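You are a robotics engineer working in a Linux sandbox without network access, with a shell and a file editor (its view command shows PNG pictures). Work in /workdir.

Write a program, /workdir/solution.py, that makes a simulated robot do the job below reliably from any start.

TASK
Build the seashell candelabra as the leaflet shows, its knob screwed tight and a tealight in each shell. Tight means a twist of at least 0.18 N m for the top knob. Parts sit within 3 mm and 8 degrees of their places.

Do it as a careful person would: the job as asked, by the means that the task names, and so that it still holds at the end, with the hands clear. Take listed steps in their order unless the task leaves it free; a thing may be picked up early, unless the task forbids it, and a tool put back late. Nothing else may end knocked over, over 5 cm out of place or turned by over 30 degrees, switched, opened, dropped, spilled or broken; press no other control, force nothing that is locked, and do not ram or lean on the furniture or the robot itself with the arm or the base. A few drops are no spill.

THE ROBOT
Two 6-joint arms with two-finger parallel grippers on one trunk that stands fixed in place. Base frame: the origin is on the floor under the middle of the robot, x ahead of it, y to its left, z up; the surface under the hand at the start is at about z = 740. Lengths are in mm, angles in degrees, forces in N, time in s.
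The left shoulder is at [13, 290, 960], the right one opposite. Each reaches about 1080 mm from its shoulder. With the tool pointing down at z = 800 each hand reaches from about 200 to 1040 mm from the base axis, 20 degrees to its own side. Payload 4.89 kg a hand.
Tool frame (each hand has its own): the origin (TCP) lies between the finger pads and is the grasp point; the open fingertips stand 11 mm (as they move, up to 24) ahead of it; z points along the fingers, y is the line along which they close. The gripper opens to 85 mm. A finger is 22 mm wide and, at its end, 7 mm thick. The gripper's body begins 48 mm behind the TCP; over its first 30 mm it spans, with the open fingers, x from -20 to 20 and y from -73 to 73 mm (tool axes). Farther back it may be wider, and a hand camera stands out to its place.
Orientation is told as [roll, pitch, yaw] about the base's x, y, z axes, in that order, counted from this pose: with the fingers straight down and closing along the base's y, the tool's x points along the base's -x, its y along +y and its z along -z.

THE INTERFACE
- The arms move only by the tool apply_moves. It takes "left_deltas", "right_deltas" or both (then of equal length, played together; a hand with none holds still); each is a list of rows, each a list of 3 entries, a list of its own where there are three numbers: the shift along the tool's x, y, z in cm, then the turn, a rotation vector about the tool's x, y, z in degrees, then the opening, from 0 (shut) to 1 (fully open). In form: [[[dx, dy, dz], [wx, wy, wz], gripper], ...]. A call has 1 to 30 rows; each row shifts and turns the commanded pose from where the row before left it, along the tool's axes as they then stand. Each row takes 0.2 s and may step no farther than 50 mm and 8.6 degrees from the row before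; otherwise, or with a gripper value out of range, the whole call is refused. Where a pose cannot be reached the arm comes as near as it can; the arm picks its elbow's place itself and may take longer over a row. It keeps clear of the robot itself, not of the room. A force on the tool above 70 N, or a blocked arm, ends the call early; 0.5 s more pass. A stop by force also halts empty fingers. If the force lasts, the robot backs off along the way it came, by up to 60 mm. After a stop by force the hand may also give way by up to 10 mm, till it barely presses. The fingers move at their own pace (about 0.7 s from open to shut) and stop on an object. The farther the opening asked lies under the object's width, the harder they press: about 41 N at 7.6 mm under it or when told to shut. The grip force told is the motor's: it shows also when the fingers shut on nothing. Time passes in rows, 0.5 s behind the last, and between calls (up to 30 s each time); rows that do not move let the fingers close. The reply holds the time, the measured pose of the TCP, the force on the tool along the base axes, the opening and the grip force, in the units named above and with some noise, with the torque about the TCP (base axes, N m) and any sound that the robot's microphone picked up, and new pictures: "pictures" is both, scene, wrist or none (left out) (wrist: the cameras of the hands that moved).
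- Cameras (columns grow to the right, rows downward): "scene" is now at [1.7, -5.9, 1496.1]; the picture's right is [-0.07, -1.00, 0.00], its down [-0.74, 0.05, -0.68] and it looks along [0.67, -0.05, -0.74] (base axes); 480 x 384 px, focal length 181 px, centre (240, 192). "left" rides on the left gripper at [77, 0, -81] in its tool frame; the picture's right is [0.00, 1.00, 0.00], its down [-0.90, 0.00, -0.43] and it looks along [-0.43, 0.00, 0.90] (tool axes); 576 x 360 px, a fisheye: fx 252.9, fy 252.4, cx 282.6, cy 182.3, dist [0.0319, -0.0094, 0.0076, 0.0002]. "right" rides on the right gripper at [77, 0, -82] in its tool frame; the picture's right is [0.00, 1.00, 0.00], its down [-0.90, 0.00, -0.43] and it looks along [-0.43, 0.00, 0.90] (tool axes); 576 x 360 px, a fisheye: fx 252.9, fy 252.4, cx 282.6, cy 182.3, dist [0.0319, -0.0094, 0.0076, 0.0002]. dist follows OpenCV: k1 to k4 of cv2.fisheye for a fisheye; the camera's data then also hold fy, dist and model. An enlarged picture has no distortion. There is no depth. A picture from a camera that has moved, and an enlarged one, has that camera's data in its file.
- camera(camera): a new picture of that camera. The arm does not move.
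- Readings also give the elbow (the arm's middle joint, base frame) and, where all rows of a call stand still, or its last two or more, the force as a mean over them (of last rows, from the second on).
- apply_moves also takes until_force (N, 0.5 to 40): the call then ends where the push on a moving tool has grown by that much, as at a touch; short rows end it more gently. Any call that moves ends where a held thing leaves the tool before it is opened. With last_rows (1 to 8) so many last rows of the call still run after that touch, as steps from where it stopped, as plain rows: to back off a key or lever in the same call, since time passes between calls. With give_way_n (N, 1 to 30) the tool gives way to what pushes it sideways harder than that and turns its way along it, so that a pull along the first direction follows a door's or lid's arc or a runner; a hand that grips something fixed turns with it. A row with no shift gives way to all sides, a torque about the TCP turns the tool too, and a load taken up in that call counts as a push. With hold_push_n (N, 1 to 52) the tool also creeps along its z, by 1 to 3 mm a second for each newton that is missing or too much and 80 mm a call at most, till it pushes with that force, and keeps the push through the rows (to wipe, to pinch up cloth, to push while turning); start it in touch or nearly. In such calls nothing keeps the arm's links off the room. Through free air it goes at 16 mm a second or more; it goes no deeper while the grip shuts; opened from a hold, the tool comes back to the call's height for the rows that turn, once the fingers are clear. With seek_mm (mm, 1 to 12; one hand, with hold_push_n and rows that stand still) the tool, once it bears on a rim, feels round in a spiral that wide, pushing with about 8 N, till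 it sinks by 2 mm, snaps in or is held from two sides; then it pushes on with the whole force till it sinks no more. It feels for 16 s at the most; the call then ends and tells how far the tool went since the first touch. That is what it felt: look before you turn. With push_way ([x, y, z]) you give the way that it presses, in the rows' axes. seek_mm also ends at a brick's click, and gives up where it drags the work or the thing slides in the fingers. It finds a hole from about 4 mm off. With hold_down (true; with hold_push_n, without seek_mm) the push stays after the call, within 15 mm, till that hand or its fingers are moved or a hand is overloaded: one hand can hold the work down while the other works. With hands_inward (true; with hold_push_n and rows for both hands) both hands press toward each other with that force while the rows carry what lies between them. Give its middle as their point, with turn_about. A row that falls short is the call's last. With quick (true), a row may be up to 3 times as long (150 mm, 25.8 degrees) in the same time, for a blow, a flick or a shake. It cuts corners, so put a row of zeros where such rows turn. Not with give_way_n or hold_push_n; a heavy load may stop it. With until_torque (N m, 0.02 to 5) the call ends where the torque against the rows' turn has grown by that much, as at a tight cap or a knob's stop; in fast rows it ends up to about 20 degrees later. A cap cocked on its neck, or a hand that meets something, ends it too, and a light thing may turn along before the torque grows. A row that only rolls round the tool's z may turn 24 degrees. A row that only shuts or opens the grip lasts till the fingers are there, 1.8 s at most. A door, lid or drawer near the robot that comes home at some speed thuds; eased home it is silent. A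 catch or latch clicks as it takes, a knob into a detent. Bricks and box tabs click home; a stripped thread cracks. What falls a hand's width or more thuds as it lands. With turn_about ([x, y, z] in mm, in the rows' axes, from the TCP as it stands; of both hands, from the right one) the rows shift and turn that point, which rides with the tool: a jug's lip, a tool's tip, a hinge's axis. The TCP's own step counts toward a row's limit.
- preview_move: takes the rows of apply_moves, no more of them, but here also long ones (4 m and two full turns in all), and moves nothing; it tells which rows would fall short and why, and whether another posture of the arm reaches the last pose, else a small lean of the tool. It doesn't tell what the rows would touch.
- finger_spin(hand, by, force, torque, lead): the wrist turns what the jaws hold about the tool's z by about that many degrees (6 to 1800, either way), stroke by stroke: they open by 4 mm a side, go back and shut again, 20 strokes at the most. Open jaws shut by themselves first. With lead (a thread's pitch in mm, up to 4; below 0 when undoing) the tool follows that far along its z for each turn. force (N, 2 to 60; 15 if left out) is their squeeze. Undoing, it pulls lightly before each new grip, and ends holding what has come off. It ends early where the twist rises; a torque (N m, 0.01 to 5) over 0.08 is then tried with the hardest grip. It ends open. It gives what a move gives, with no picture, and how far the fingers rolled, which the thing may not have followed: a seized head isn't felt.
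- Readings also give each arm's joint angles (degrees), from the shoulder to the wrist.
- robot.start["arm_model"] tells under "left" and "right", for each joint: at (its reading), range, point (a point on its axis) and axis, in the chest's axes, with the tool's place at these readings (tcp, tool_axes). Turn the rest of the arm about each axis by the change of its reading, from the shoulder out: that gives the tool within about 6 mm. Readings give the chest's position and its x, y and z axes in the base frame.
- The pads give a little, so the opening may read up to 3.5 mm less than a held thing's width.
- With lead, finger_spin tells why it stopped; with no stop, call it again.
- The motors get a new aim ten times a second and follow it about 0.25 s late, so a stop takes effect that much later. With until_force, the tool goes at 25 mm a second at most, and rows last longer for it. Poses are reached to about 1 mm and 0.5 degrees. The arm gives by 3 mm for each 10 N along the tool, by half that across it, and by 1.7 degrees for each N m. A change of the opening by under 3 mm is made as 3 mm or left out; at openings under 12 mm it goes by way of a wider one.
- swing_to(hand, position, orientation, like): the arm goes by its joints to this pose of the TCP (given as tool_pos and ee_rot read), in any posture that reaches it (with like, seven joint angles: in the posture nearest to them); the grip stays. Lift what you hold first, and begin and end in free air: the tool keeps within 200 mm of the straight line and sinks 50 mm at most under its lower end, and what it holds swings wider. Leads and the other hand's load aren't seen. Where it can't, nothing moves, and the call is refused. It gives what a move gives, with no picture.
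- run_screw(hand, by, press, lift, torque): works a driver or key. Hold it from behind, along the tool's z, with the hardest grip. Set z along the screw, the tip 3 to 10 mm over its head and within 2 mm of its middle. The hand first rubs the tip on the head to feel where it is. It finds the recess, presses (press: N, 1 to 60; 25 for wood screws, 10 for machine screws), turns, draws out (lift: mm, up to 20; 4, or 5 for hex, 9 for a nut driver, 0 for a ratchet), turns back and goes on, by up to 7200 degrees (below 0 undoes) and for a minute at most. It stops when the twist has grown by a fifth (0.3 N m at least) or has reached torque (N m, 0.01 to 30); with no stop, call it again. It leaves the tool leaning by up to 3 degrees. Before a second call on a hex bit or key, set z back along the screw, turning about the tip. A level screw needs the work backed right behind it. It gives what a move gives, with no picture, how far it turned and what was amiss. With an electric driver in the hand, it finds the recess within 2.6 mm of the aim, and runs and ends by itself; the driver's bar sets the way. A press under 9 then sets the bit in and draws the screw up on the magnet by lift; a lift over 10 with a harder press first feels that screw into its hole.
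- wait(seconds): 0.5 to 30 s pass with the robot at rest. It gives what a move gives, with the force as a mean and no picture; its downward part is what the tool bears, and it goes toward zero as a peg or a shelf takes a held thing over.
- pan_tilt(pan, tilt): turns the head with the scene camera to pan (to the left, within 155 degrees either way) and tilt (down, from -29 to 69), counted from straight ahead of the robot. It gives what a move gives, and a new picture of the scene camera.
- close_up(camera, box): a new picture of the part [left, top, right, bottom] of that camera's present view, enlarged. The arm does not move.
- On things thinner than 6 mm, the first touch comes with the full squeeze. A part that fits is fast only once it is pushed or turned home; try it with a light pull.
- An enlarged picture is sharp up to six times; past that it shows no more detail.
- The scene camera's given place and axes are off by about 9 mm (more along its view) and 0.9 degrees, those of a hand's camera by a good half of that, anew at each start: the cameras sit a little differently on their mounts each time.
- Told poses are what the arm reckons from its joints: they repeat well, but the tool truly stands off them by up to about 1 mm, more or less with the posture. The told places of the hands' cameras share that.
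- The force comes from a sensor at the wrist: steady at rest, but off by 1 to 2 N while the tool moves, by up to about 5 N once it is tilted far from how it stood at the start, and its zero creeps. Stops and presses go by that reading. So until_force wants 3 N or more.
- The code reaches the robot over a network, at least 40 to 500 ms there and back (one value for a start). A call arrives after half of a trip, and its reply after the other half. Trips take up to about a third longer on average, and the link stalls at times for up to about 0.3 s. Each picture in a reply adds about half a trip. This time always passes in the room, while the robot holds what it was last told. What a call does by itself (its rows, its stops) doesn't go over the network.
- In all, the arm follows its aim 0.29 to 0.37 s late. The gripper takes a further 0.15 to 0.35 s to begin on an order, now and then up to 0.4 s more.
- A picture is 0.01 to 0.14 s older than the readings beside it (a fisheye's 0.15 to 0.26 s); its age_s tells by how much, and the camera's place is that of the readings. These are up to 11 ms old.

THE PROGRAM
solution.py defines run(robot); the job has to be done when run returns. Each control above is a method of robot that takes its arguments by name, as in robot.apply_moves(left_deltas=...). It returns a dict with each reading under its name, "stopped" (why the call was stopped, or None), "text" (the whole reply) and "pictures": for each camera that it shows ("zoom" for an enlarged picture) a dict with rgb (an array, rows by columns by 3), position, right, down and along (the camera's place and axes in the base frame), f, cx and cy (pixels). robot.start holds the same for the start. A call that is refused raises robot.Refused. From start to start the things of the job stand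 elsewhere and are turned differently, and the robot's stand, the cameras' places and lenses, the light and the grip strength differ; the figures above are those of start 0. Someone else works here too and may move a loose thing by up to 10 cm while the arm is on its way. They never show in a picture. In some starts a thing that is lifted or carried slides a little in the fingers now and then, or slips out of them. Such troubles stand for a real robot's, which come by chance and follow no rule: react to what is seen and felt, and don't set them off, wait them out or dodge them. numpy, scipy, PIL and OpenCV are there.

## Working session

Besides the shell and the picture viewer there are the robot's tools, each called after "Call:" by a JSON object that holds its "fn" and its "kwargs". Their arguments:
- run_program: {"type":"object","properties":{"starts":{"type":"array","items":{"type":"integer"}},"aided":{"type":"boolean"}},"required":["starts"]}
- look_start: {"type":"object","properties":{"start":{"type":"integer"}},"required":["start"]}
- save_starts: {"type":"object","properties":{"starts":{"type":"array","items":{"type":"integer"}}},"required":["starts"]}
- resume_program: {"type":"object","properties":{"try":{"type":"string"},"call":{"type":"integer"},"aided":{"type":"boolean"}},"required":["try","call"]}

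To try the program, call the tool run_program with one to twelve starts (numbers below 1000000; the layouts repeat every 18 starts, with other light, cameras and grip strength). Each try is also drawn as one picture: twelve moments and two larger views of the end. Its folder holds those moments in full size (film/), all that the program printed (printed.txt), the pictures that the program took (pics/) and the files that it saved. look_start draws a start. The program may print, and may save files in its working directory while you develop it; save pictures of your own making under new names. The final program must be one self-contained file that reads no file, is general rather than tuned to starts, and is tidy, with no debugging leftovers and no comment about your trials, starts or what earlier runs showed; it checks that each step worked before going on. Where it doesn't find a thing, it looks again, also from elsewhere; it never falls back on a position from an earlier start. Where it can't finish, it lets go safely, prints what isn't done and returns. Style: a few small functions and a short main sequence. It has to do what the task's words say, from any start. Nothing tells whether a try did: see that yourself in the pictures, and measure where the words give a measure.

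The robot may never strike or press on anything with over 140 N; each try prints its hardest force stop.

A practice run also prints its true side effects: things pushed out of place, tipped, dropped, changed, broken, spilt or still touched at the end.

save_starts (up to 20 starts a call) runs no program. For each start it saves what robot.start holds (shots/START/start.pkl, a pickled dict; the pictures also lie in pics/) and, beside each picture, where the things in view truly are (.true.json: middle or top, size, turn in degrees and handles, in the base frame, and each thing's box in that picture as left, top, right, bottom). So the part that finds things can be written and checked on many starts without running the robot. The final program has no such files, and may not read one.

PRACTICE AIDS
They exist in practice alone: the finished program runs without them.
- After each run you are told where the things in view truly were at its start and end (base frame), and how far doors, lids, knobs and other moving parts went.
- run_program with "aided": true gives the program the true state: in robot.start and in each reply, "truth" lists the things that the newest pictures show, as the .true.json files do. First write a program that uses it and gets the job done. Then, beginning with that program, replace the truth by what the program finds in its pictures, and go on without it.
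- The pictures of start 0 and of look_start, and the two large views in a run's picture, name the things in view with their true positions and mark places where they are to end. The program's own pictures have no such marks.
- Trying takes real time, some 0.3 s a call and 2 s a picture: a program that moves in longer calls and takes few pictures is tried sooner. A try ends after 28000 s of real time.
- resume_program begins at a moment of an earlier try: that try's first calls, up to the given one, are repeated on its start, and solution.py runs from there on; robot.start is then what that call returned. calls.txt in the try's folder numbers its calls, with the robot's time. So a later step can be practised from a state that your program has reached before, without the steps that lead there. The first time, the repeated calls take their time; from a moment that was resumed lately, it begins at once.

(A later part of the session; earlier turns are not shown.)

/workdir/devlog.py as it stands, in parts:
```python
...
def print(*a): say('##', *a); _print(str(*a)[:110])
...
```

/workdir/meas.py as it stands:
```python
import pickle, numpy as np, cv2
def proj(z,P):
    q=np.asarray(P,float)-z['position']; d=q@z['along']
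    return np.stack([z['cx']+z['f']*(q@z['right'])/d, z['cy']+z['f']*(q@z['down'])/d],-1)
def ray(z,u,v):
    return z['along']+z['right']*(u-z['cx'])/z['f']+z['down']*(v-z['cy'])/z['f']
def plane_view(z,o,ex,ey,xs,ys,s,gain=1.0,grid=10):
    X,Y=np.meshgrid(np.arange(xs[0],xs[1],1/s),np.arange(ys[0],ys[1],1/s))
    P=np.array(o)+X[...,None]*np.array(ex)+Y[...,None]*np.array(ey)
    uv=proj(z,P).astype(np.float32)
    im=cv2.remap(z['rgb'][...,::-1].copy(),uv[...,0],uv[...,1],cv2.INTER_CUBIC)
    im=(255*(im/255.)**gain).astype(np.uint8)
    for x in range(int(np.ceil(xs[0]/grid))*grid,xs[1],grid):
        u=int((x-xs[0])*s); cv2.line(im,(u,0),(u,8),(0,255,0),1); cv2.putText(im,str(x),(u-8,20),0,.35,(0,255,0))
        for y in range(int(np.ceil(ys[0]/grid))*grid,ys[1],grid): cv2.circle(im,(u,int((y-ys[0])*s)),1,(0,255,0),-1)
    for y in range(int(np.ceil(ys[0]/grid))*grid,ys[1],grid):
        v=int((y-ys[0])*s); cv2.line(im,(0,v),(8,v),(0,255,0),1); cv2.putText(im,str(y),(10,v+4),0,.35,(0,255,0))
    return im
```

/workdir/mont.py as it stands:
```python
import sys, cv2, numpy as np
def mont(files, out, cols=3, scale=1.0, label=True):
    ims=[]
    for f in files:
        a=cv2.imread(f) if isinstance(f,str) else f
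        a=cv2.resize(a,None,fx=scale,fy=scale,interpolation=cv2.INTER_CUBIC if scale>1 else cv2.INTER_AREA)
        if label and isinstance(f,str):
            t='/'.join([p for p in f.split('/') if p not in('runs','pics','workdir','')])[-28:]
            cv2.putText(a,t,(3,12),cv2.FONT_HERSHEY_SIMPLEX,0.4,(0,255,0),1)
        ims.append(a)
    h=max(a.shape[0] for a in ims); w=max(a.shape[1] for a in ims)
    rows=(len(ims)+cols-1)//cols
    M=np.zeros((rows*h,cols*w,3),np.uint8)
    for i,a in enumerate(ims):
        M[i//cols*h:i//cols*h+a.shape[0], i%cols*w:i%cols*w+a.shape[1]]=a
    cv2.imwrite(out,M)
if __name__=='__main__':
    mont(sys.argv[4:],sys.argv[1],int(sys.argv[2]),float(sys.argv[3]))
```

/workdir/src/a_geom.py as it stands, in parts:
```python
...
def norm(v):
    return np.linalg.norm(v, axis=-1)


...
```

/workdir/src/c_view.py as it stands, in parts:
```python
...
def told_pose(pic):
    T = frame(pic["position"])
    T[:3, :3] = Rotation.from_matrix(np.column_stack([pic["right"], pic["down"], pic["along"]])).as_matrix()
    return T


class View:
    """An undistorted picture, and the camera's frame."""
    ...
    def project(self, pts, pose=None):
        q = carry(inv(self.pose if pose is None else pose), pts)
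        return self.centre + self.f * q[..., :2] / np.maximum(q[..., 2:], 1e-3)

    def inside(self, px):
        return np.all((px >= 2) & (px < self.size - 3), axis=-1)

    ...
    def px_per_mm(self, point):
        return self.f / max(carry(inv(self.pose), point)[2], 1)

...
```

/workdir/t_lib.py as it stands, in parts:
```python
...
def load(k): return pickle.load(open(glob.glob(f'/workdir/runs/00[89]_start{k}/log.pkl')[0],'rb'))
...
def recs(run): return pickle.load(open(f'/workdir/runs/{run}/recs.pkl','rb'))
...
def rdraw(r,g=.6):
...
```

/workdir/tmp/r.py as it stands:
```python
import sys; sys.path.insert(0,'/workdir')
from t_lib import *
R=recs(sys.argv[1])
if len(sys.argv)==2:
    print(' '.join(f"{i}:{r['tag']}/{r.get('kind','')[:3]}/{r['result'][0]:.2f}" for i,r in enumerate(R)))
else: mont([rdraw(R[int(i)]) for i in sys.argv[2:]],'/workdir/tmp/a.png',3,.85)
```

Call:
{"fn": "run_program", "kwargs": {"starts": [306,307,308,309,310,311,312,313,314,315,316,317]}}

```text
start 306: the program ran to its end; ended at 1073 s after 358 calls; force stops 0; side effects: none; picture: runs/025_start306/film.png
truly, at the start (base frame, mm): candelabra base middle [656.0, 6.0, 826.0], turned 0.0 degrees; spacer bead middle [556.0, 167.0, 750.0], turned -53.0 degrees; driftwood arm middle [857.0, -35.0, 751.0], turned -15.0 degrees; shell dish middle [1047.0, -491.0, 750.0], turned -57.0 degrees; tealight middle [706.0, -254.0, 748.0], turned 144.0 degrees; spacer bead middle [764.0, 431.0, 750.0], turned 131.0 degrees; driftwood arm middle [827.0, 213.0, 751.0], turned -109.0 degrees; shell dish middle [586.0, -157.0, 750.0], turned 52.0 degrees; tealight middle [770.0, -474.0, 748.0], turned -143.0 degrees; spacer bead middle [660.0, 215.0, 750.0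], turned -68.0 degrees; driftwood arm middle [730.0, 321.0, 751.0], turned -161.0 degrees; shell dish middle [887.0, -446.0, 750.0], turned 94.0 degrees; tealight middle [854.0, -123.0, 748.0], turned -102.0 degrees; spacer bead middle [838.0, 37.0, 750.0], turned 72.0 degrees; driftwood arm middle [893.0, 369.0, 751.0], turned 117.0 degrees; shell dish middle [777.0, -132.0, 750.0], turned 124.0 degrees
truly, at the end (base frame, mm): candelabra base middle [656.0, 6.0, 826.0], turned 0.0 degrees; spacer bead middle [656.0, 6.0, 772.0], turned -52.0 degrees; driftwood arm middle [698.0, 6.0, 863.0], turned -1.0 degrees; shell dish middle [569.0, 7.0, 807.0], turned 179.0 degrees; tealight middle [740.0, 4.0, 888.0], turned 129.0 degrees; spacer bead middle [656.0, 6.0, 842.0], turned -171.0 degrees; driftwood arm middle [655.0, -36.0, 828.0], turned -91.0 degrees; shell dish middle [655.0, -81.0, 842.0], turned -90.0 degrees; tealight middle [657.0, 92.0, 923.0], turned -113.0 degrees; spacer bead middle [656.0, 6.0, 807.0], turned -83.0 degrees; driftwood arm middle [614.0, 7.0, 793.0], turned 179.0 degrees; shell dish middle [743.0, 4.0, 877.0], turned 0.0 degrees; tealight middle [655.0, -79.0, 853.0], turned -26.0 degrees; spacer bead middle [655.0, 6.0, 877.0], turned 83.0 degrees; driftwood arm middle [656.0, 48.0, 898.0], turned 89.0 degrees; shell dish middle [656.0, 94.0, 912.0], turned 91.0 degrees
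The candelabra is built.

start 307: the program ran to its end; ended at 924 s after 325 calls; force stops 0; side effects: none; picture: runs/025_start307/film.png
truly, at the start (base frame, mm): candelabra base middle [678.0, -26.0, 826.0], turned -177.0 degrees; spacer bead middle [736.0, 147.0, 750.0], turned -111.0 degrees; driftwood arm middle [417.0, 314.0, 751.0], turned 8.0 degrees; shell dish middle [460.0, -233.0, 750.0], turned -78.0 degrees; tealight middle [754.0, -375.0, 748.0], turned 78.0 degrees; spacer bead middle [528.0, 341.0, 750.0], turned -11.0 degrees; driftwood arm middle [584.0, 225.0, 751.0], turned 174.0 degrees; shell dish middle [862.0, -301.0, 750.0], turned -24.0 degrees; tealight middle [603.0, -440.0, 748.0], turned -90.0 degrees; spacer bead middle [514.0, 143.0, 750.0], turned 158.0 degrees; driftwood arm middle [759.0, 348.0, 751.0], turned 110.0 degrees; shell dish middle [589.0, -287.0, 750.0], turned -48.0 degrees; tealight middle [728.0, -178.0, 748.0], turned -99.0 degrees; spacer bead middle [713.0, 448.0, 750.0], turned 21.0 degrees; driftwood arm middle [928.0, 336.0, 751.0], turned 41.0 degrees; shell dish middle [509.0, -51.0, 750.0], turned 163.0 degrees
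truly, at the end (base frame, mm): candelabra base middle [678.0, -26.0, 826.0], turned -177.0 degrees; spacer bead middle [677.0, -26.0, 877.0], turned -109.0 degrees; driftwood arm middle [720.0, -24.0, 863.0], turned 2.0 degrees; shell dish middle [591.0, -30.0, 807.0], turned -177.0 degrees; tealight middle [593.0, -30.0, 818.0], turned 81.0 degrees; spacer bead middle [678.0, -26.0, 842.0], turned 80.0 degrees; driftwood arm middle [636.0, -28.0, 793.0], turned -178.0 degrees; shell dish middle [681.0, -112.0, 842.0], turned -87.0 degrees; tealight middle [681.0, -110.0, 853.0], turned -12.0 degrees; spacer bead middle [678.0, -25.0, 772.0], turned 161.0 degrees; driftwood arm middle [680.0, -68.0, 828.0], turned -88.0 degrees; shell dish middle [764.0, -22.0, 877.0], turned 3.0 degrees; tealight middle [761.0, -22.0, 888.0], turned 128.0 degrees; spacer bead middle [678.0, -26.0, 807.0], turned 5.0 degrees; driftwood arm middle [676.0, 16.0, 898.0], turned 92.0 degrees; shell dish middle [674.0, 61.0, 912.0], turned 93.0 degrees
fitting the arm: the left hand was stopped on its way up: stopped in row 4 (left hand): the held thing left th
The candelabra is built.

start 308: the program ran to its end; ended at 989 s after 339 calls; force stops 0; side effects: none; picture: runs/025_start308/film.png
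truly, at the start (base frame, mm): candelabra base middle [553.0, -87.0, 826.0], turned -96.0 degrees; spacer bead middle [590.0, 208.0, 750.0], turned 94.0 degrees; driftwood arm middle [465.0, 92.0, 751.0], turned 53.0 degrees; shell dish middle [637.0, -400.0, 750.0], turned 136.0 degrees; tealight middle [881.0, -480.0, 748.0], turned 44.0 degrees; spacer bead middle [836.0, 116.0, 750.0], turned -128.0 degrees; driftwood arm middle [600.0, 85.0, 751.0], turned -84.0 degrees; shell dish middle [730.0, -76.0, 750.0], turned -141.0 degrees; tealight middle [469.0, -483.0, 748.0], turned 151.0 degrees; spacer bead middle [425.0, 227.0, 750.0], turned 13.0 degrees; driftwood arm middle [710.0, 145.0, 751.0], turned 90.0 degrees; shell dish middle [766.0, -398.0, 750.0], turned -148.0 degrees; tealight middle [671.0, -186.0, 748.0], turned -96.0 degrees; spacer bead middle [635.0, 365.0, 750.0], turned -27.0 degrees; driftwood arm middle [936.0, 229.0, 751.0], turned -51.0 degrees; shell dish middle [747.0, -189.0, 750.0], turned 180.0 degrees
truly, at the end (base frame, mm): candelabra base middle [553.0, -87.0, 826.0], turned -96.0 degrees; spacer bead middle [552.0, -87.0, 877.0], turned 132.0 degrees; driftwood arm middle [594.0, -91.0, 863.0], turned -5.0 degrees; shell dish middle [466.0, -78.0, 807.0], turned 174.0 degrees; tealight middle [637.0, -94.0, 888.0], turned 23.0 degrees; spacer bead middle [553.0, -87.0, 807.0], turned -151.0 degrees; driftwood arm middle [549.0, -129.0, 828.0], turned -95.0 degrees; shell dish middle [545.0, -174.0, 842.0], turned -96.0 degrees; tealight middle [546.0, -172.0, 853.0], turned -139.0 degrees; spacer bead middle [553.0, -87.0, 772.0], turned 8.0 degrees; driftwood arm middle [511.0, -83.0, 793.0], turned 174.0 degrees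; shell dish middle [639.0, -95.0, 877.0], turned -6.0 degrees; tealight middle [562.0, -3.0, 923.0], turned -130.0 degrees; spacer bead middle [553.0, -87.0, 842.0], turned 27.0 degrees; driftwood arm middle [557.0, -45.0, 898.0], turned 84.0 degrees; shell dish middle [561.0, 0.0, 912.0], turned 84.0 degrees
The candelabra is built.

start 309: the program ran to its end; ended at 1059 s after 373 calls; force stops 0; side effects: none; picture: runs/025_start309/film.png
truly, at the start (base frame, mm): candelabra base middle [860.0, 11.0, 826.0], turned -17.0 degrees; spacer bead middle [752.0, 170.0, 750.0], turned -77.0 degrees; driftwood arm middle [779.0, 274.0, 751.0], turned 120.0 degrees; shell dish middle [874.0, -320.0, 750.0], turned 16.0 degrees; tealight middle [600.0, -115.0, 748.0], turned 122.0 degrees; spacer bead middle [653.0, 360.0, 750.0], turned 51.0 degrees; driftwood arm middle [672.0, 247.0, 751.0], turned 118.0 degrees; shell dish middle [701.0, 37.0, 750.0], turned 86.0 degrees; tealight middle [888.0, -181.0, 748.0], turned 41.0 degrees; spacer bead middle [1070.0, 232.0, 750.0], turned 28.0 degrees; driftwood arm middle [925.0, 450.0, 751.0], turned 89.0 degrees; shell dish middle [962.0, -391.0, 750.0], turned 10.0 degrees; tealight middle [671.0, -174.0, 748.0], turned 17.0 degrees; spacer bead middle [758.0, 393.0, 750.0], turned -49.0 degrees; driftwood arm middle [904.0, 300.0, 751.0], turned 76.0 degrees; shell dish middle [860.0, -415.0, 750.0], turned 38.0 degrees
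truly, at the end (base frame, mm): candelabra base middle [822.0, 31.0, 826.0], turned -17.0 degrees; spacer bead middle [822.0, 31.0, 807.0], turned -80.0 degrees; driftwood arm middle [782.0, 43.0, 793.0], turned 163.0 degrees; shell dish middle [739.0, 57.0, 807.0], turned 163.0 degrees; tealight middle [797.0, -51.0, 853.0], turned -180.0 degrees; spacer bead middle [822.0, 31.0, 842.0], turned 108.0 degrees; driftwood arm middle [810.0, -9.0, 828.0], turned -107.0 degrees; shell dish middle [797.0, -53.0, 842.0], turned -107.0 degrees; tealight middle [741.0, 56.0, 818.0], turned 23.0 degrees; spacer bead middle [822.0, 31.0, 877.0], turned 40.0 degrees; driftwood arm middle [834.0, 71.0, 898.0], turned 73.0 degrees; shell dish middle [906.0, 6.0, 877.0], turned -17.0 degrees; tealight middle [903.0, 8.0, 888.0], turned -4.0 degrees; spacer bead middle [823.0, 31.0, 772.0], turned -62.0 degrees; driftwood arm middle [863.0, 19.0, 863.0], turned -16.0 degrees; shell dish middle [847.0, 114.0, 912.0], turned 73.0 degrees
The candelabra is built.

start 310: the program ran to its end; ended at 1038 s after 351 calls; force stops 0; side effects: none; picture: runs/025_start310/film.png
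truly, at the start (base frame, mm): candelabra base middle [616.0, -110.0, 826.0], turned -90.0 degrees; spacer bead middle [405.0, 199.0, 750.0], turned 142.0 degrees; driftwood arm middle [398.0, -99.0, 751.0], turned -128.0 degrees; shell dish middle [708.0, -236.0, 750.0], turned -106.0 degrees; tealight middle [765.0, -450.0, 748.0], turned -126.0 degrees; spacer bead middle [496.0, 333.0, 750.0], turned 52.0 degrees; driftwood arm middle [582.0, 61.0, 751.0], turned 71.0 degrees; shell dish middle [524.0, -399.0, 750.0], turned -154.0 degrees; tealight middle [559.0, -299.0, 748.0], turned 97.0 degrees; spacer bead middle [712.0, 7.0, 750.0], turned -172.0 degrees; driftwood arm middle [837.0, 186.0, 751.0], turned 148.0 degrees; shell dish middle [645.0, -383.0, 750.0], turned 18.0 degrees; tealight middle [724.0, -335.0, 748.0], turned 88.0 degrees; spacer bead middle [451.0, 138.0, 750.0], turned -15.0 degrees; driftwood arm middle [778.0, 327.0, 751.0], turned 17.0 degrees; shell dish middle [601.0, -507.0, 750.0], turned 42.0 degrees
truly, at the end (base frame, mm): candelabra base middle [616.0, -110.0, 826.0], turned -90.0 degrees; spacer bead middle [616.0, -110.0, 772.0], turned 141.0 degrees; driftwood arm middle [616.0, -152.0, 828.0], turned -90.0 degrees; shell dish middle [529.0, -110.0, 807.0], turned 177.0 degrees; tealight middle [531.0, -110.0, 818.0], turned -132.0 degrees; spacer bead middle [616.0, -109.0, 842.0], turned 127.0 degrees; driftwood arm middle [616.0, -68.0, 898.0], turned 89.0 degrees; shell dish middle [616.0, -197.0, 842.0], turned -90.0 degrees; tealight middle [700.0, -110.0, 888.0], turned 89.0 degrees; spacer bead middle [616.0, -110.0, 877.0], turned 158.0 degrees; driftwood arm middle [574.0, -110.0, 793.0], turned 180.0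 degrees; shell dish middle [703.0, -111.0, 877.0], turned 0.0 degrees; tealight middle [616.0, -195.0, 853.0], turned 162.0 degrees; spacer bead middle [617.0, -110.0, 807.0], turned -15.0 degrees; driftwood arm middle [658.0, -111.0, 863.0], turned 0.0 degrees; shell dish middle [617.0, -23.0, 912.0], turned 91.0 degrees
fitting the tealight: the right hand was stopped on its way up: stopped in row 7 (right hand): the held thing 
fitting the tealight: the right hand was stopped on its way up: stopped in row 5 (right hand): the held thing 
The candelabra is built.

start 311: the program ran to its end; ended at 1468 s after 543 calls; force stops 0; side effects: none; picture: runs/025_start311/film.png
truly, at the start (base frame, mm): candelabra base middle [835.0, 29.0, 826.0], turned -6.0 degrees; spacer bead middle [867.0, 167.0, 750.0], turned -118.0 degrees; driftwood arm middle [655.0, 192.0, 751.0], turned 158.0 degrees; shell dish middle [921.0, -167.0, 750.0], turned -73.0 degrees; tealight middle [771.0, -408.0, 748.0], turned 63.0 degrees; spacer bead middle [636.0, -45.0, 750.0], turned 149.0 degrees; driftwood arm middle [811.0, 262.0, 751.0], turned -157.0 degrees; shell dish middle [883.0, -286.0, 750.0], turned 2.0 degrees; tealight middle [690.0, -396.0, 748.0], turned -54.0 degrees; spacer bead middle [748.0, 365.0, 750.0], turned 51.0 degrees; driftwood arm middle [869.0, 405.0, 751.0], turned 160.0 degrees; shell dish middle [653.0, -144.0, 750.0], turned -85.0 degrees; tealight middle [692.0, -488.0, 748.0], turned 49.0 degrees; spacer bead middle [1018.0, 385.0, 750.0], turned -5.0 degrees; driftwood arm middle [1008.0, 225.0, 751.0], turned -134.0 degrees; shell dish middle [705.0, -258.0, 750.0], turned -58.0 degrees
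truly, at the end (base frame, mm): candelabra base middle [835.0, 28.0, 826.0], turned -5.0 degrees; driftwood arm middle [793.0, 32.0, 793.0], turned 174.0 degrees; shell dish middle [748.0, 37.0, 807.0], turned 175.0 degrees; tealight middle [771.0, -408.0, 748.0], turned 63.0 degrees; spacer bead middle [835.0, 28.0, 772.0], turned 142.0 degrees; driftwood arm middle [831.0, -13.0, 828.0], turned -95.0 degrees; shell dish middle [828.0, -58.0, 842.0], turned -95.0 degrees; tealight middle [690.0, -396.0, 748.0], turned -54.0 degrees; spacer bead middle [835.0, 28.0, 807.0], turned 34.0 degrees; driftwood arm middle [877.0, 25.0, 863.0], turned -5.0 degrees; shell dish middle [921.0, 21.0, 877.0], turned -5.0 degrees; tealight middle [692.0, -488.0, 748.0], turned 49.0 degrees; spacer bead middle [834.0, 28.0, 877.0], turned -13.0 degrees; driftwood arm middle [838.0, 70.0, 898.0], turned 85.0 degrees; shell dish middle [575.0, -186.0, 750.0], turned 156.0 degrees; tealight middle [902.0, -501.0, 748.0], turned 163.0 degrees
fitting the purple shell: the right hand was stopped on its way up: stopped in row 5 (right hand): the held th
fitting the white shell: the right hand did not arrive: stopped in row 6 (right hand): the held thing left the
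fitting the white shell: it does not lie where it was seen
fitting the white shell: it does not lie where it was seen
fitting the white shell: it does not lie where it was seen
fitting the white shell: it does not lie where it was seen
fitting the white shell: it does not lie where it was seen
fitting the white shell: it does not lie where it was seen
fitting the white shell: it does not lie where it was seen
fitting the white shell: it does not lie where it was seen
fitting the white shell: it does not lie where it was seen
fitting the white shell: it does not lie where it was seen
fitting the white shell: it does not lie where it was seen
fitting the white shell: it does not lie where it was seen
fitting the white shell: it does not lie where it was seen
fitting the white shell: it does not lie where it was seen
fitting the white shell failed. Not fitted: white shell, tealight, tealight, tealight, tealight.

start 312: the program ran to its end; ended at 942 s after 348 calls; force stops 0; side effects: none; picture: runs/025_start312/film.png
truly, at the start (base frame, mm): candelabra base middle [635.0, -25.0, 826.0], turned -96.0 degrees; spacer bead middle [834.0, 212.0, 750.0], turned 7.0 degrees; driftwood arm middle [652.0, 314.0, 751.0], turned 58.0 degrees; shell dish middle [550.0, -221.0, 750.0], turned 88.0 degrees; tealight middle [694.0, -518.0, 748.0], turned 90.0 degrees; spacer bead middle [736.0, 295.0, 750.0], turned 122.0 degrees; driftwood arm middle [1042.0, 362.0, 751.0], turned -1.0 degrees; shell dish middle [803.0, -321.0, 750.0], turned 146.0 degrees; tealight middle [705.0, -184.0, 748.0], turned -22.0 degrees; spacer bead middle [802.0, 295.0, 750.0], turned 74.0 degrees; driftwood arm middle [600.0, 200.0, 751.0], turned 167.0 degrees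; shell dish middle [642.0, -421.0, 750.0], turned 8.0 degrees; tealight middle [789.0, -479.0, 748.0], turned 169.0 degrees; spacer bead middle [572.0, 265.0, 750.0], turned 121.0 degrees; driftwood arm middle [805.0, 69.0, 751.0], turned 77.0 degrees; shell dish middle [837.0, -220.0, 750.0], turned -12.0 degrees
truly, at the end (base frame, mm): candelabra base middle [635.0, -25.0, 826.0], turned -96.0 degrees; spacer bead middle [635.0, -25.0, 772.0], turned 2.0 degrees; driftwood arm middle [677.0, -30.0, 863.0], turned -6.0 degrees; shell dish middle [549.0, -15.0, 807.0], turned 174.0 degrees; tealight middle [718.0, -33.0, 888.0], turned 113.0 degrees; spacer bead middle [635.0, -24.0, 842.0], turned -155.0 degrees; driftwood arm middle [640.0, 17.0, 898.0], turned 83.0 degrees; shell dish middle [626.0, -112.0, 842.0], turned -96.0 degrees; tealight middle [552.0, -15.0, 818.0], turned -27.0 degrees; spacer bead middle [635.0, -25.0, 877.0], turned 67.0 degrees; driftwood arm middle [594.0, -20.0, 793.0], turned 174.0 degrees; shell dish middle [721.0, -34.0, 877.0], turned -6.0 degrees; tealight middle [627.0, -109.0, 853.0], turned -137.0 degrees; spacer bead middle [635.0, -25.0, 807.0], turned 114.0 degrees; driftwood arm middle [631.0, -67.0, 828.0], turned -96.0 degrees; shell dish middle [645.0, 61.0, 912.0], turned 83.0 degrees
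fitting the tealight: the white shell is not where it was
The candelabra is built.

start 313: the program ran to its end; ended at 975 s after 328 calls; force stops 0; side effects: none; picture: runs/025_start313/film.png
truly, at the start (base frame, mm): candelabra base middle [394.0, -36.0, 826.0], turned 91.0 degrees; spacer bead middle [601.0, 203.0, 750.0], turned -52.0 degrees; driftwood arm middle [705.0, 203.0, 751.0], turned 63.0 degrees; shell dish middle [408.0, -179.0, 750.0], turned -100.0 degrees; tealight middle [869.0, -455.0, 748.0], turned 82.0 degrees; spacer bead middle [731.0, 401.0, 750.0], turned -39.0 degrees; driftwood arm middle [560.0, 331.0, 751.0], turned 140.0 degrees; shell dish middle [729.0, -410.0, 750.0], turned 175.0 degrees; tealight middle [549.0, -474.0, 748.0], turned -152.0 degrees; spacer bead middle [627.0, 88.0, 750.0], turned 46.0 degrees; driftwood arm middle [669.0, -104.0, 751.0], turned -47.0 degrees; shell dish middle [915.0, -334.0, 750.0], turned -179.0 degrees; tealight middle [559.0, -240.0, 748.0], turned -170.0 degrees; spacer bead middle [523.0, 119.0, 750.0], turned -109.0 degrees; driftwood arm middle [724.0, 326.0, 751.0], turned -11.0 degrees; shell dish middle [435.0, -313.0, 750.0], turned 154.0 degrees
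truly, at the end (base frame, mm): candelabra base middle [394.0, -35.0, 826.0], turned 91.0 degrees; spacer bead middle [395.0, -35.0, 842.0], turned 40.0 degrees; driftwood arm middle [393.0, 6.0, 898.0], turned 91.0 degrees; shell dish middle [307.0, -37.0, 807.0], turned -179.0 degrees; tealight middle [479.0, -32.0, 888.0], turned 112.0 degrees; spacer bead middle [394.0, -36.0, 877.0], turned -40.0 degrees; driftwood arm middle [352.0, -36.0, 793.0], turned -179.0 degrees; shell dish middle [397.0, -122.0, 842.0], turned -90.0 degrees; tealight middle [393.0, 50.0, 923.0], turned -62.0 degrees; spacer bead middle [395.0, -35.0, 772.0], turned 46.0 degrees; driftwood arm middle [395.0, -77.0, 828.0], turned -89.0 degrees; shell dish middle [481.0, -32.0, 877.0], turned 0.0 degrees; tealight middle [396.0, -120.0, 853.0], turned -95.0 degrees; spacer bead middle [395.0, -36.0, 807.0], turned -108.0 degrees; driftwood arm middle [436.0, -34.0, 863.0], turned 2.0 degrees; shell dish middle [393.0, 51.0, 912.0], turned 90.0 degrees
The candelabra is built.

start 314: the program ran to its end; ended at 927 s after 328 calls; force stops 0; side effects: none; picture: runs/025_start314/film.png
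truly, at the start (base frame, mm): candelabra base middle [605.0, -13.0, 826.0], turned -87.0 degrees; spacer bead middle [548.0, 111.0, 750.0], turned 70.0 degrees; driftwood arm middle [469.0, 94.0, 751.0], turned 79.0 degrees; shell dish middle [465.0, -46.0, 750.0], turned 110.0 degrees; tealight middle [697.0, -358.0, 748.0], turned -51.0 degrees; spacer bead middle [779.0, 302.0, 750.0], turned -55.0 degrees; driftwood arm middle [625.0, 250.0, 751.0], turned -152.0 degrees; shell dish middle [679.0, -203.0, 750.0], turned -82.0 degrees; tealight middle [827.0, -275.0, 748.0], turned 135.0 degrees; spacer bead middle [487.0, 246.0, 750.0], turned 40.0 degrees; driftwood arm middle [786.0, 243.0, 751.0], turned -6.0 degrees; shell dish middle [551.0, -183.0, 750.0], turned 56.0 degrees; tealight middle [930.0, -428.0, 748.0], turned -148.0 degrees; spacer bead middle [572.0, 422.0, 750.0], turned -19.0 degrees; driftwood arm middle [882.0, 342.0, 751.0], turned -169.0 degrees; shell dish middle [488.0, -272.0, 750.0], turned -87.0 degrees
truly, at the end (base frame, mm): candelabra base middle [605.0, -13.0, 826.0], turned -87.0 degrees; spacer bead middle [605.0, -13.0, 842.0], turned 26.0 degrees; driftwood arm middle [647.0, -11.0, 863.0], turned 2.0 degrees; shell dish middle [519.0, -17.0, 807.0], turned -177.0 degrees; tealight middle [520.0, -17.0, 818.0], turned -49.0 degrees; spacer bead middle [605.0, -13.0, 877.0], turned -113.0 degrees; driftwood arm middle [607.0, -55.0, 828.0], turned -88.0 degrees; shell dish middle [609.0, -100.0, 842.0], turned -87.0 degrees; tealight middle [608.0, -98.0, 853.0], turned 108.0 degrees; spacer bead middle [606.0, -13.0, 772.0], turned 42.0 degrees; driftwood arm middle [603.0, 29.0, 898.0], turned 92.0 degrees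; shell dish middle [692.0, -10.0, 877.0], turned 3.0 degrees; tealight middle [689.0, -10.0, 888.0], turned -101.0 degrees; spacer bead middle [606.0, -13.0, 807.0], turned -15.0 degrees; driftwood arm middle [563.0, -15.0, 793.0], turned -177.0 degrees; shell dish middle [602.0, 74.0, 912.0], turned 92.0 degrees
The candelabra is built.

start 315: the program ran to its end; ended at 942 s after 348 calls; force stops 0; side effects: none; picture: runs/025_start315/film.png
truly, at the start (base frame, mm): candelabra base middle [654.0, -16.0, 826.0], turned 176.0 degrees; spacer bead middle [664.0, 379.0, 750.0], turned 32.0 degrees; driftwood arm middle [416.0, 190.0, 751.0], turned 79.0 degrees; shell dish middle [723.0, -186.0, 750.0], turned -16.0 degrees; tealight middle [495.0, -148.0, 748.0], turned -9.0 degrees; spacer bead middle [598.0, 296.0, 750.0], turned -68.0 degrees; driftwood arm middle [552.0, 201.0, 751.0], turned 91.0 degrees; shell dish middle [469.0, 74.0, 750.0], turned 173.0 degrees; tealight middle [616.0, -424.0, 748.0], turned 132.0 degrees; spacer bead middle [538.0, 108.0, 750.0], turned 163.0 degrees; driftwood arm middle [843.0, 285.0, 751.0], turned 112.0 degrees; shell dish middle [449.0, -320.0, 750.0], turned -151.0 degrees; tealight middle [611.0, -338.0, 748.0], turned -106.0 degrees; spacer bead middle [714.0, 206.0, 750.0], turned -131.0 degrees; driftwood arm middle [744.0, 118.0, 751.0], turned -22.0 degrees; shell dish middle [470.0, -18.0, 750.0], turned -130.0 degrees
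truly, at the end (base frame, mm): candelabra base middle [653.0, -17.0, 826.0], turned 176.0 degrees; spacer bead middle [653.0, -16.0, 772.0], turned 28.0 degrees; driftwood arm middle [656.0, 25.0, 898.0], turned 86.0 degrees; shell dish middle [567.0, -11.0, 807.0], turned 176.0 degrees; tealight middle [648.0, -102.0, 853.0], turned 62.0 degrees; spacer bead middle [653.0, -17.0, 807.0], turned -87.0 degrees; driftwood arm middle [651.0, -58.0, 828.0], turned -94.0 degrees; shell dish middle [648.0, -103.0, 842.0], turned -94.0 degrees; tealight middle [658.0, 66.0, 923.0], turned -157.0 degrees; spacer bead middle [653.0, -17.0, 842.0], turned -141.0 degrees; driftwood arm middle [612.0, -14.0, 793.0], turned 176.0 degrees; shell dish middle [740.0, -22.0, 877.0], turned -4.0 degrees; tealight middle [737.0, -22.0, 888.0], turned -123.0 degrees; spacer bead middle [653.0, -17.0, 877.0], turned -137.0 degrees; driftwood arm middle [695.0, -19.0, 863.0], turned -3.0 degrees; shell dish middle [660.0, 70.0, 912.0], turned 86.0 degrees
fitting the tealight: the fingers did not close on it
The candelabra is built.

start 316: the program ran to its end; ended at 1096 s after 401 calls; force stops 0; side effects: none; picture: runs/025_start316/film.png
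truly, at the start (base frame, mm): candelabra base middle [726.0, -73.0, 826.0], turned 78.0 degrees; spacer bead middle [848.0, 13.0, 750.0], turned 97.0 degrees; driftwood arm middle [646.0, 362.0, 751.0], turned -104.0 degrees; shell dish middle [967.0, -351.0, 750.0], turned 141.0 degrees; tealight middle [604.0, -438.0, 748.0], turned -57.0 degrees; spacer bead middle [922.0, 357.0, 750.0], turned 137.0 degrees; driftwood arm middle [818.0, 138.0, 751.0], turned 51.0 degrees; shell dish middle [635.0, -236.0, 750.0], turned 40.0 degrees; tealight middle [687.0, -440.0, 748.0], turned 174.0 degrees; spacer bead middle [1024.0, 225.0, 750.0], turned 130.0 degrees; driftwood arm middle [642.0, 214.0, 751.0], turned -19.0 degrees; shell dish middle [740.0, -234.0, 750.0], turned 9.0 degrees; tealight middle [866.0, -519.0, 748.0], turned -3.0 degrees; spacer bead middle [900.0, 270.0, 750.0], turned 81.0 degrees; driftwood arm middle [817.0, 340.0, 751.0], turned -60.0 degrees; shell dish middle [776.0, -347.0, 750.0], turned 149.0 degrees
truly, at the end (base frame, mm): candelabra base middle [726.0, -72.0, 826.0], turned 78.0 degrees; spacer bead middle [725.0, -72.0, 877.0], turned 84.0 degrees; driftwood arm middle [685.0, -64.0, 793.0], turned 168.0 degrees; shell dish middle [641.0, -54.0, 807.0], turned 168.0 degrees; tealight middle [707.0, -156.0, 853.0], turned 7.0 degrees; driftwood arm middle [735.0, -31.0, 898.0], turned 77.0 degrees; shell dish middle [707.0, -157.0, 842.0], turned -101.0 degrees; tealight middle [808.0, -91.0, 888.0], turned 145.0 degrees; spacer bead middle [726.0, -73.0, 807.0], turned 133.0 degrees; driftwood arm middle [767.0, -82.0, 863.0], turned -13.0 degrees; shell dish middle [811.0, -92.0, 877.0], turned -13.0 degrees; tealight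 middle [744.0, 10.0, 923.0], turned 119.0 degrees; driftwood arm middle [717.0, -113.0, 828.0], turned -103.0 degrees; shell dish middle [745.0, 13.0, 912.0], turned 78.0 degrees; tealight middle [643.0, -54.0, 818.0], turned 159.0 degrees; top knob middle [726.0, -72.0, 917.0], turned -166.0 degrees
fitting the arm: the fingers did not close on it
fitting the knob: the right hand was stopped on its way up: stopped in row 7 (right hand): the held thing left
fitting the tealight: the right hand was stopped on its way up: stopped in row 6 (right hand): the held thing 
The candelabra is built.

start 317: the program ran to its end; ended at 953 s after 350 calls; force stops 0; side effects: none; picture: runs/025_start317/film.png
truly, at the start (base frame, mm): candelabra base middle [790.0, 55.0, 826.0], turned -23.0 degrees; spacer bead middle [558.0, 295.0, 750.0], turned -11.0 degrees; driftwood arm middle [997.0, 294.0, 751.0], turned -97.0 degrees; shell dish middle [864.0, -115.0, 750.0], turned -67.0 degrees; tealight middle [703.0, -386.0, 748.0], turned 123.0 degrees; spacer bead middle [631.0, 354.0, 750.0], turned -174.0 degrees; driftwood arm middle [709.0, 284.0, 751.0], turned -159.0 degrees; shell dish middle [487.0, -263.0, 750.0], turned 63.0 degrees; tealight middle [788.0, -227.0, 748.0], turned 139.0 degrees; spacer bead middle [751.0, 209.0, 750.0], turned -151.0 degrees; driftwood arm middle [869.0, 256.0, 751.0], turned -82.0 degrees; shell dish middle [502.0, -79.0, 750.0], turned -163.0 degrees; tealight middle [701.0, -220.0, 748.0], turned -32.0 degrees; spacer bead middle [793.0, 367.0, 750.0], turned 30.0 degrees; driftwood arm middle [627.0, 136.0, 751.0], turned -123.0 degrees; shell dish middle [680.0, -98.0, 750.0], turned 78.0 degrees
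truly, at the end (base frame, mm): candelabra base middle [790.0, 55.0, 826.0], turned -23.0 degrees; spacer bead middle [791.0, 54.0, 772.0], turned -35.0 degrees; driftwood arm middle [806.0, 93.0, 898.0], turned 67.0 degrees; shell dish middle [710.0, 89.0, 807.0], turned 157.0 degrees; tealight middle [822.0, 133.0, 923.0], turned 156.0 degrees; spacer bead middle [791.0, 55.0, 842.0], turned -122.0 degrees; driftwood arm middle [752.0, 71.0, 793.0], turned 157.0 degrees; shell dish middle [756.0, -26.0, 842.0], turned -113.0 degrees; tealight middle [757.0, -24.0, 853.0], turned -169.0 degrees; spacer bead middle [790.0, 55.0, 877.0], turned 140.0 degrees; driftwood arm middle [829.0, 38.0, 863.0], turned -23.0 degrees; shell dish middle [871.0, 21.0, 877.0], turned -23.0 degrees; tealight middle [868.0, 21.0, 888.0], turned -25.0 degrees; spacer bead middle [791.0, 54.0, 807.0], turned 6.0 degrees; driftwood arm middle [774.0, 16.0, 828.0], turned -113.0 degrees; shell dish middle [825.0, 135.0, 912.0], turned 65.0 degrees
The candelabra is built.
```

```bash
cd /workdir; grep -h "pinch" runs/025_start*/log.txt | awk '{w=int($(NF-2)/4); n[w]++; if(!(w in lo)||$NF<lo[w])lo[w]=$NF; if($NF>hi[w])hi[w]=$NF} END{for(w in n) print w*4,n[w],lo[w],hi[w]}' | sort -n; awk '/step 12/{p=1} p' runs/025_start311/log.txt | cut -c1-120 | grep -v "base 0\|survey" | head -n 24; grep -B4 -A3 "not where it was" runs/025_start312/log.txt | cut -c1-120; python3 tmp/r.py 025_start311 | tr ' ' '\n' | grep whi | tr '\n' ' '; python3 tmp/r.py 025_start312 | tr ' ' '\n' | tail -n 9 | tr '\n' ' '
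```

```text
12 4 39.5 40.1
16 44 36.5 47.4
24 3 36.2 44.0
28 62 36.5 47.1
36 45 5.3 15.3
52 7 22.9 40.9
56 44 31.5 46.7
[ 918|1468] step 12 white shell at [ 704.  -256.4] right (0, 0) tilt 40 cost 2.4 
[ 924|1473]   locate white shell 0.63 d [-0.3 -0.3  0. ] 0.4 
[ 935|1482]   took, opening 56.4 pinch 40.0
[ 937|1484]    ! apply_moves stopped in row 6 (right hand): the held thing left the tool; the commanded pose is now the 
[ 937|1484] ## fitting the white shell: the right hand did not arrive: stopped in row 6 (right hand): the held thing lef
[ 956|1510]   locate white shell 0.26 d [-5.7 -5.2  0. ] 2.9 
[ 956|1510]   NOT SEATED
[ 971|1525]   locate white shell 0.25 d [ 3.6 -7.3  0. ] 83.0 
[ 971|1525] ## fitting the white shell: it does not lie where it was seen
[ 993|1553]   locate white shell 0.26 d [-5.8 -5.   0. ] 4.7 
[ 993|1553]   NOT SEATED
[1008|1567]   locate white shell 0.28 d [ 7.3 -8.6  0. ] -96.9 
[1008|1567] ## fitting the white shell: it does not lie where it was seen
[1031|1595]   locate white shell 0.26 d [-5.7 -3.9  0. ] 2.7 
[1031|1595]   NOT SEATED
[1045|1611]   locate white shell 0.28 d [ 5.1 -8.9  0. ] -57.3 
[1045|1611] ## fitting the white shell: it does not lie where it was seen
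[1068|1640]   locate white shell 0.26 d [-6.7 -3.6  0. ] 6.7 
[1068|1640]   NOT SEATED
[1083|1655]   locate white shell 0.25 d [  5.1 -11.5   0. ] 126.8 
[1083|1655] ## fitting the white shell: it does not lie where it was seen
[1105|1684]   locate white shell 0.27 d [-5.7 -4.9  0. ] 4.4 
[1105|1684]   NOT SEATED
[1120|1699]   locate white shell 0.24 d [ 3.4 -8.1  0. ] -74.9 
[ 863|1419]   locate tealight 0.74 d [-0.5 -0.4  0. ] 0.0 
[ 873|1428]   took, opening 37.1 pinch 6.2
[ 881|1440]   load 0.69>0.71  d [-0.2  0.3 -0.6] pitch 3.0 
[ 881|1441]   locate white shell 0.14 d [-7.9 -7.8  0. ] -7.8 
[ 881|1441] ## fitting the tealight: the white shell is not where it was
[ 894|1457]   ease side [ 1.4 -1.1] 3.3 -0.3!
[ 902|1471]   base 0.78 d [-1.5 -1.8] -0.2 
[ 902|1477] survey: missing []
60:locate/whi/0.60 61:locate/whi/0.63 63:locate/whi/0.26 64:locate/whi/0.25 66:locate/whi/0.26 67:locate/whi/0.28 69:locate/whi/0.26 70:locate/whi/0.28 72:locate/whi/0.26 73:locate/whi/0.25 75:locate/whi/0.27 76:locate/whi/0.24 78:locate/whi/0.26 79:locate/whi/0.25 81:locate/whi/0.27 82:locate/whi/0.24 84:locate/whi/0.27 85:locate/whi/0.25 87:locate/whi/0.26 88:locate/whi/0.25 90:locate/whi/0.25 91:locate/whi/0.26 93:locate/whi/0.26 94:locate/whi/0.27 96:locate/whi/0.26 97:locate/whi/0.25 99:locate/whi/0.26 100:locate/whi/0.27 102:locate/whi/0.25 103:locate/whi/0.27 71:locate/tea/0.73 72:locate/tea/0.74 73:load//0.71 74:locate/whi/0.14 75:base//0.78 76:locate/tea/0.73 77:load//0.71 78:locate/whi/0.83 79:locate/tea/0.76 
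```

```bash
cd /workdir && python3 - <<'EOF'
import sys; sys.path.insert(0,'/workdir')
from t_lib import *
R=recs('025_start311'); Q=recs('025_start312')
mont([rdraw(R[i]) for i in (60,64,67)]+[rdraw(Q[i]) for i in (73,74,78)],'/workdir/tmp/a.png',3,.7)
print([R[i]['T'][:2,3] for i in (64,67,70,73,103)])
EOF
grep "pinch" runs/025_start31[0126]/log.txt | grep "opening 3[67]" | cut -c10-80 | tr '\n' ';'
```

```text
[array([956.2 , -78.99]), array([957.2 , -78.19]), array([959.  , -76.19]), array([956.  , -77.19]), array([957.8 , -76.19])]
start310/log.txt:[ 850|1361]   took, opening 37.3 pinch 6.4;start310/log.txt:[ 887|1404]   took, opening 37.5 pinch 8.7;start310/log.txt:[ 977|1508]   took, opening 37.3 pinch 6.6;start310/log.txt:[1015|1560]   took, opening 37.5 pinch 8.4;start312/log.txt:[ 764|1302]   took, opening 37.7 pinch 7.2;start312/log.txt:[ 794|1339]   took, opening 37.7 pinch 7.2;start312/log.txt:[ 822|1372]   took, opening 37.7 pinch 7.5;start312/log.txt:[ 873|1428]   took, opening 37.1 pinch 6.2;start312/log.txt:[ 923|1491]   took, opening 37.7 pinch 6.3;start316/log.txt:[ 992|1546]   took, opening 37.2 pinch 7.5;start316/log.txt:[1021|1581]   took, opening 37.2 pinch 8.3;start316/log.txt:[1049|1616]   took, opening 37.6 pinch 6.9;start316/log.txt:[1078|1651]   took, opening 37.6 pinch 8.4;
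```

View /workdir/tmp/a.png

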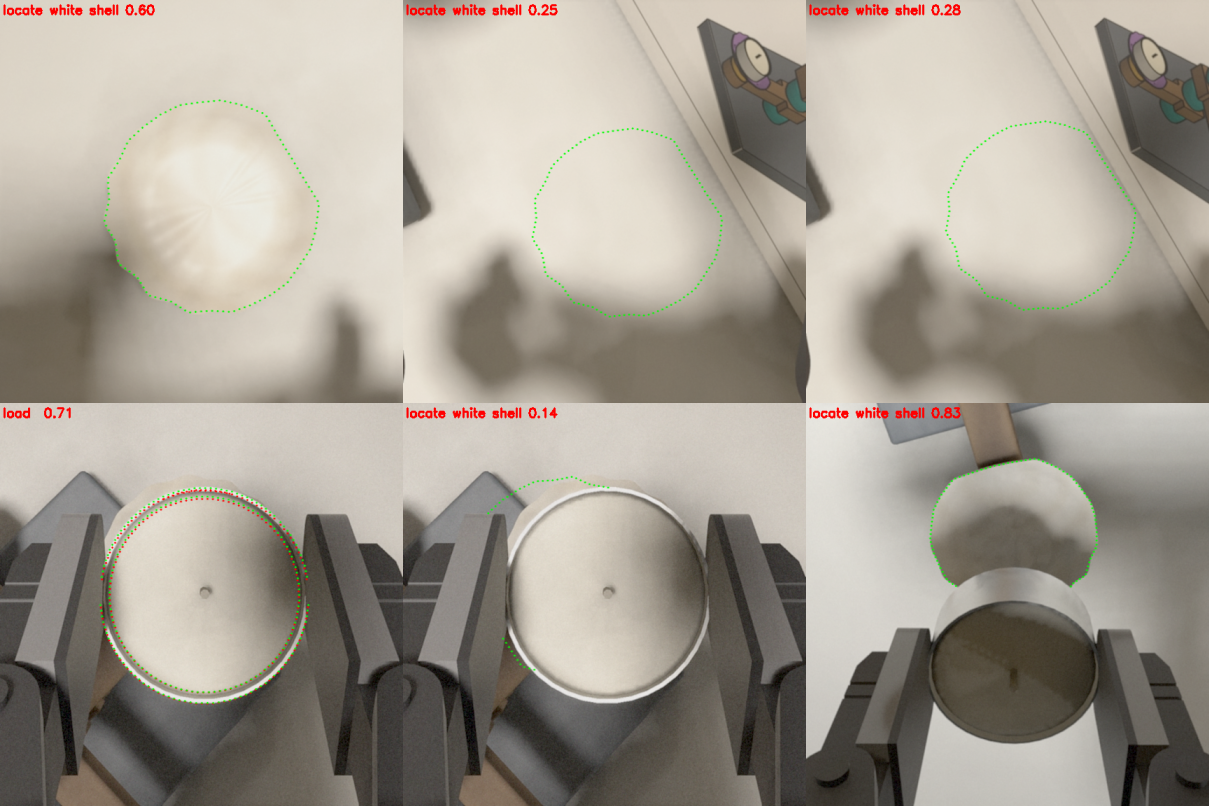

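```bash
cd /workdir && ls runs/025_start311/pics | wc -l; cat > tmp/g1.py <<'EOF'
import sys,json,os; sys.path.insert(0,'/workdir')
from t_lib import *
d='runs/025_start311/pics/'
R=recs('025_start311'); r=[x for x in R if x['tag']=='base' and x['tool'] is None][-1]; head=r['pose']
ims=[]; P=np.array([575,-186,750.]); n=0
for f in sorted(glob.glob(d+'*.json')):
    j=json.load(open(f))
    if 'true' in f or 'f' not in j: continue
    j['rgb']=cv2.imread(f[:-5]+'.png')[...,::-1].copy()
    k=int(os.path.basename(f).split('_')[0])
    ish=norm(np.array(j['position'])-head[:3,3])<40
    v=View(j,head if ish else told_pose(j))
    p=v.project(P)
    if v.inside(p+30) and v.inside(p-30) and k>int(sys.argv[1]) and len(ims)<4 and 'zoom' in f:
        s=int(70*v.px_per_mm(P)); x,y=p.astype(int); c=v.rgb[max(y-s,0):y+s,max(x-s,0):x+s,::-1]
        ims.append(cv2.resize(c,(400,400),interpolation=cv2.INTER_CUBIC)); print(f,ish,v.px_per_mm(P))
        pickle.dump((j,v.pose),open(f'tmp/g1_{len(ims)}.pkl','wb'))
mont(ims,'tmp/a.png',4,.8)
EOF
ls runs/025_start311/pics | sed -n '1,4p;$p'; grep -n " 93[67]\.[0-9] s" runs/025_start311/calls.txt; grep -c "close_up\|camera\|pan_tilt" <(awk '$2<937' runs/025_start311/calls.txt)
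```

```text
456
000_left.json
000_left.png
000_right.json
000_right.png
587_zoom.png
317:317 937.2 s apply_moves
71
```

```bash
cd /workdir && python3 tmp/g1.py 317
```

```text
runs/025_start311/pics/367_zoom.json True 0.816010781061508
runs/025_start311/pics/383_zoom.json True 0.816010781061508
runs/025_start311/pics/399_zoom.json True 0.816010781061508
runs/025_start311/pics/415_zoom.json True 0.816010781061508
```

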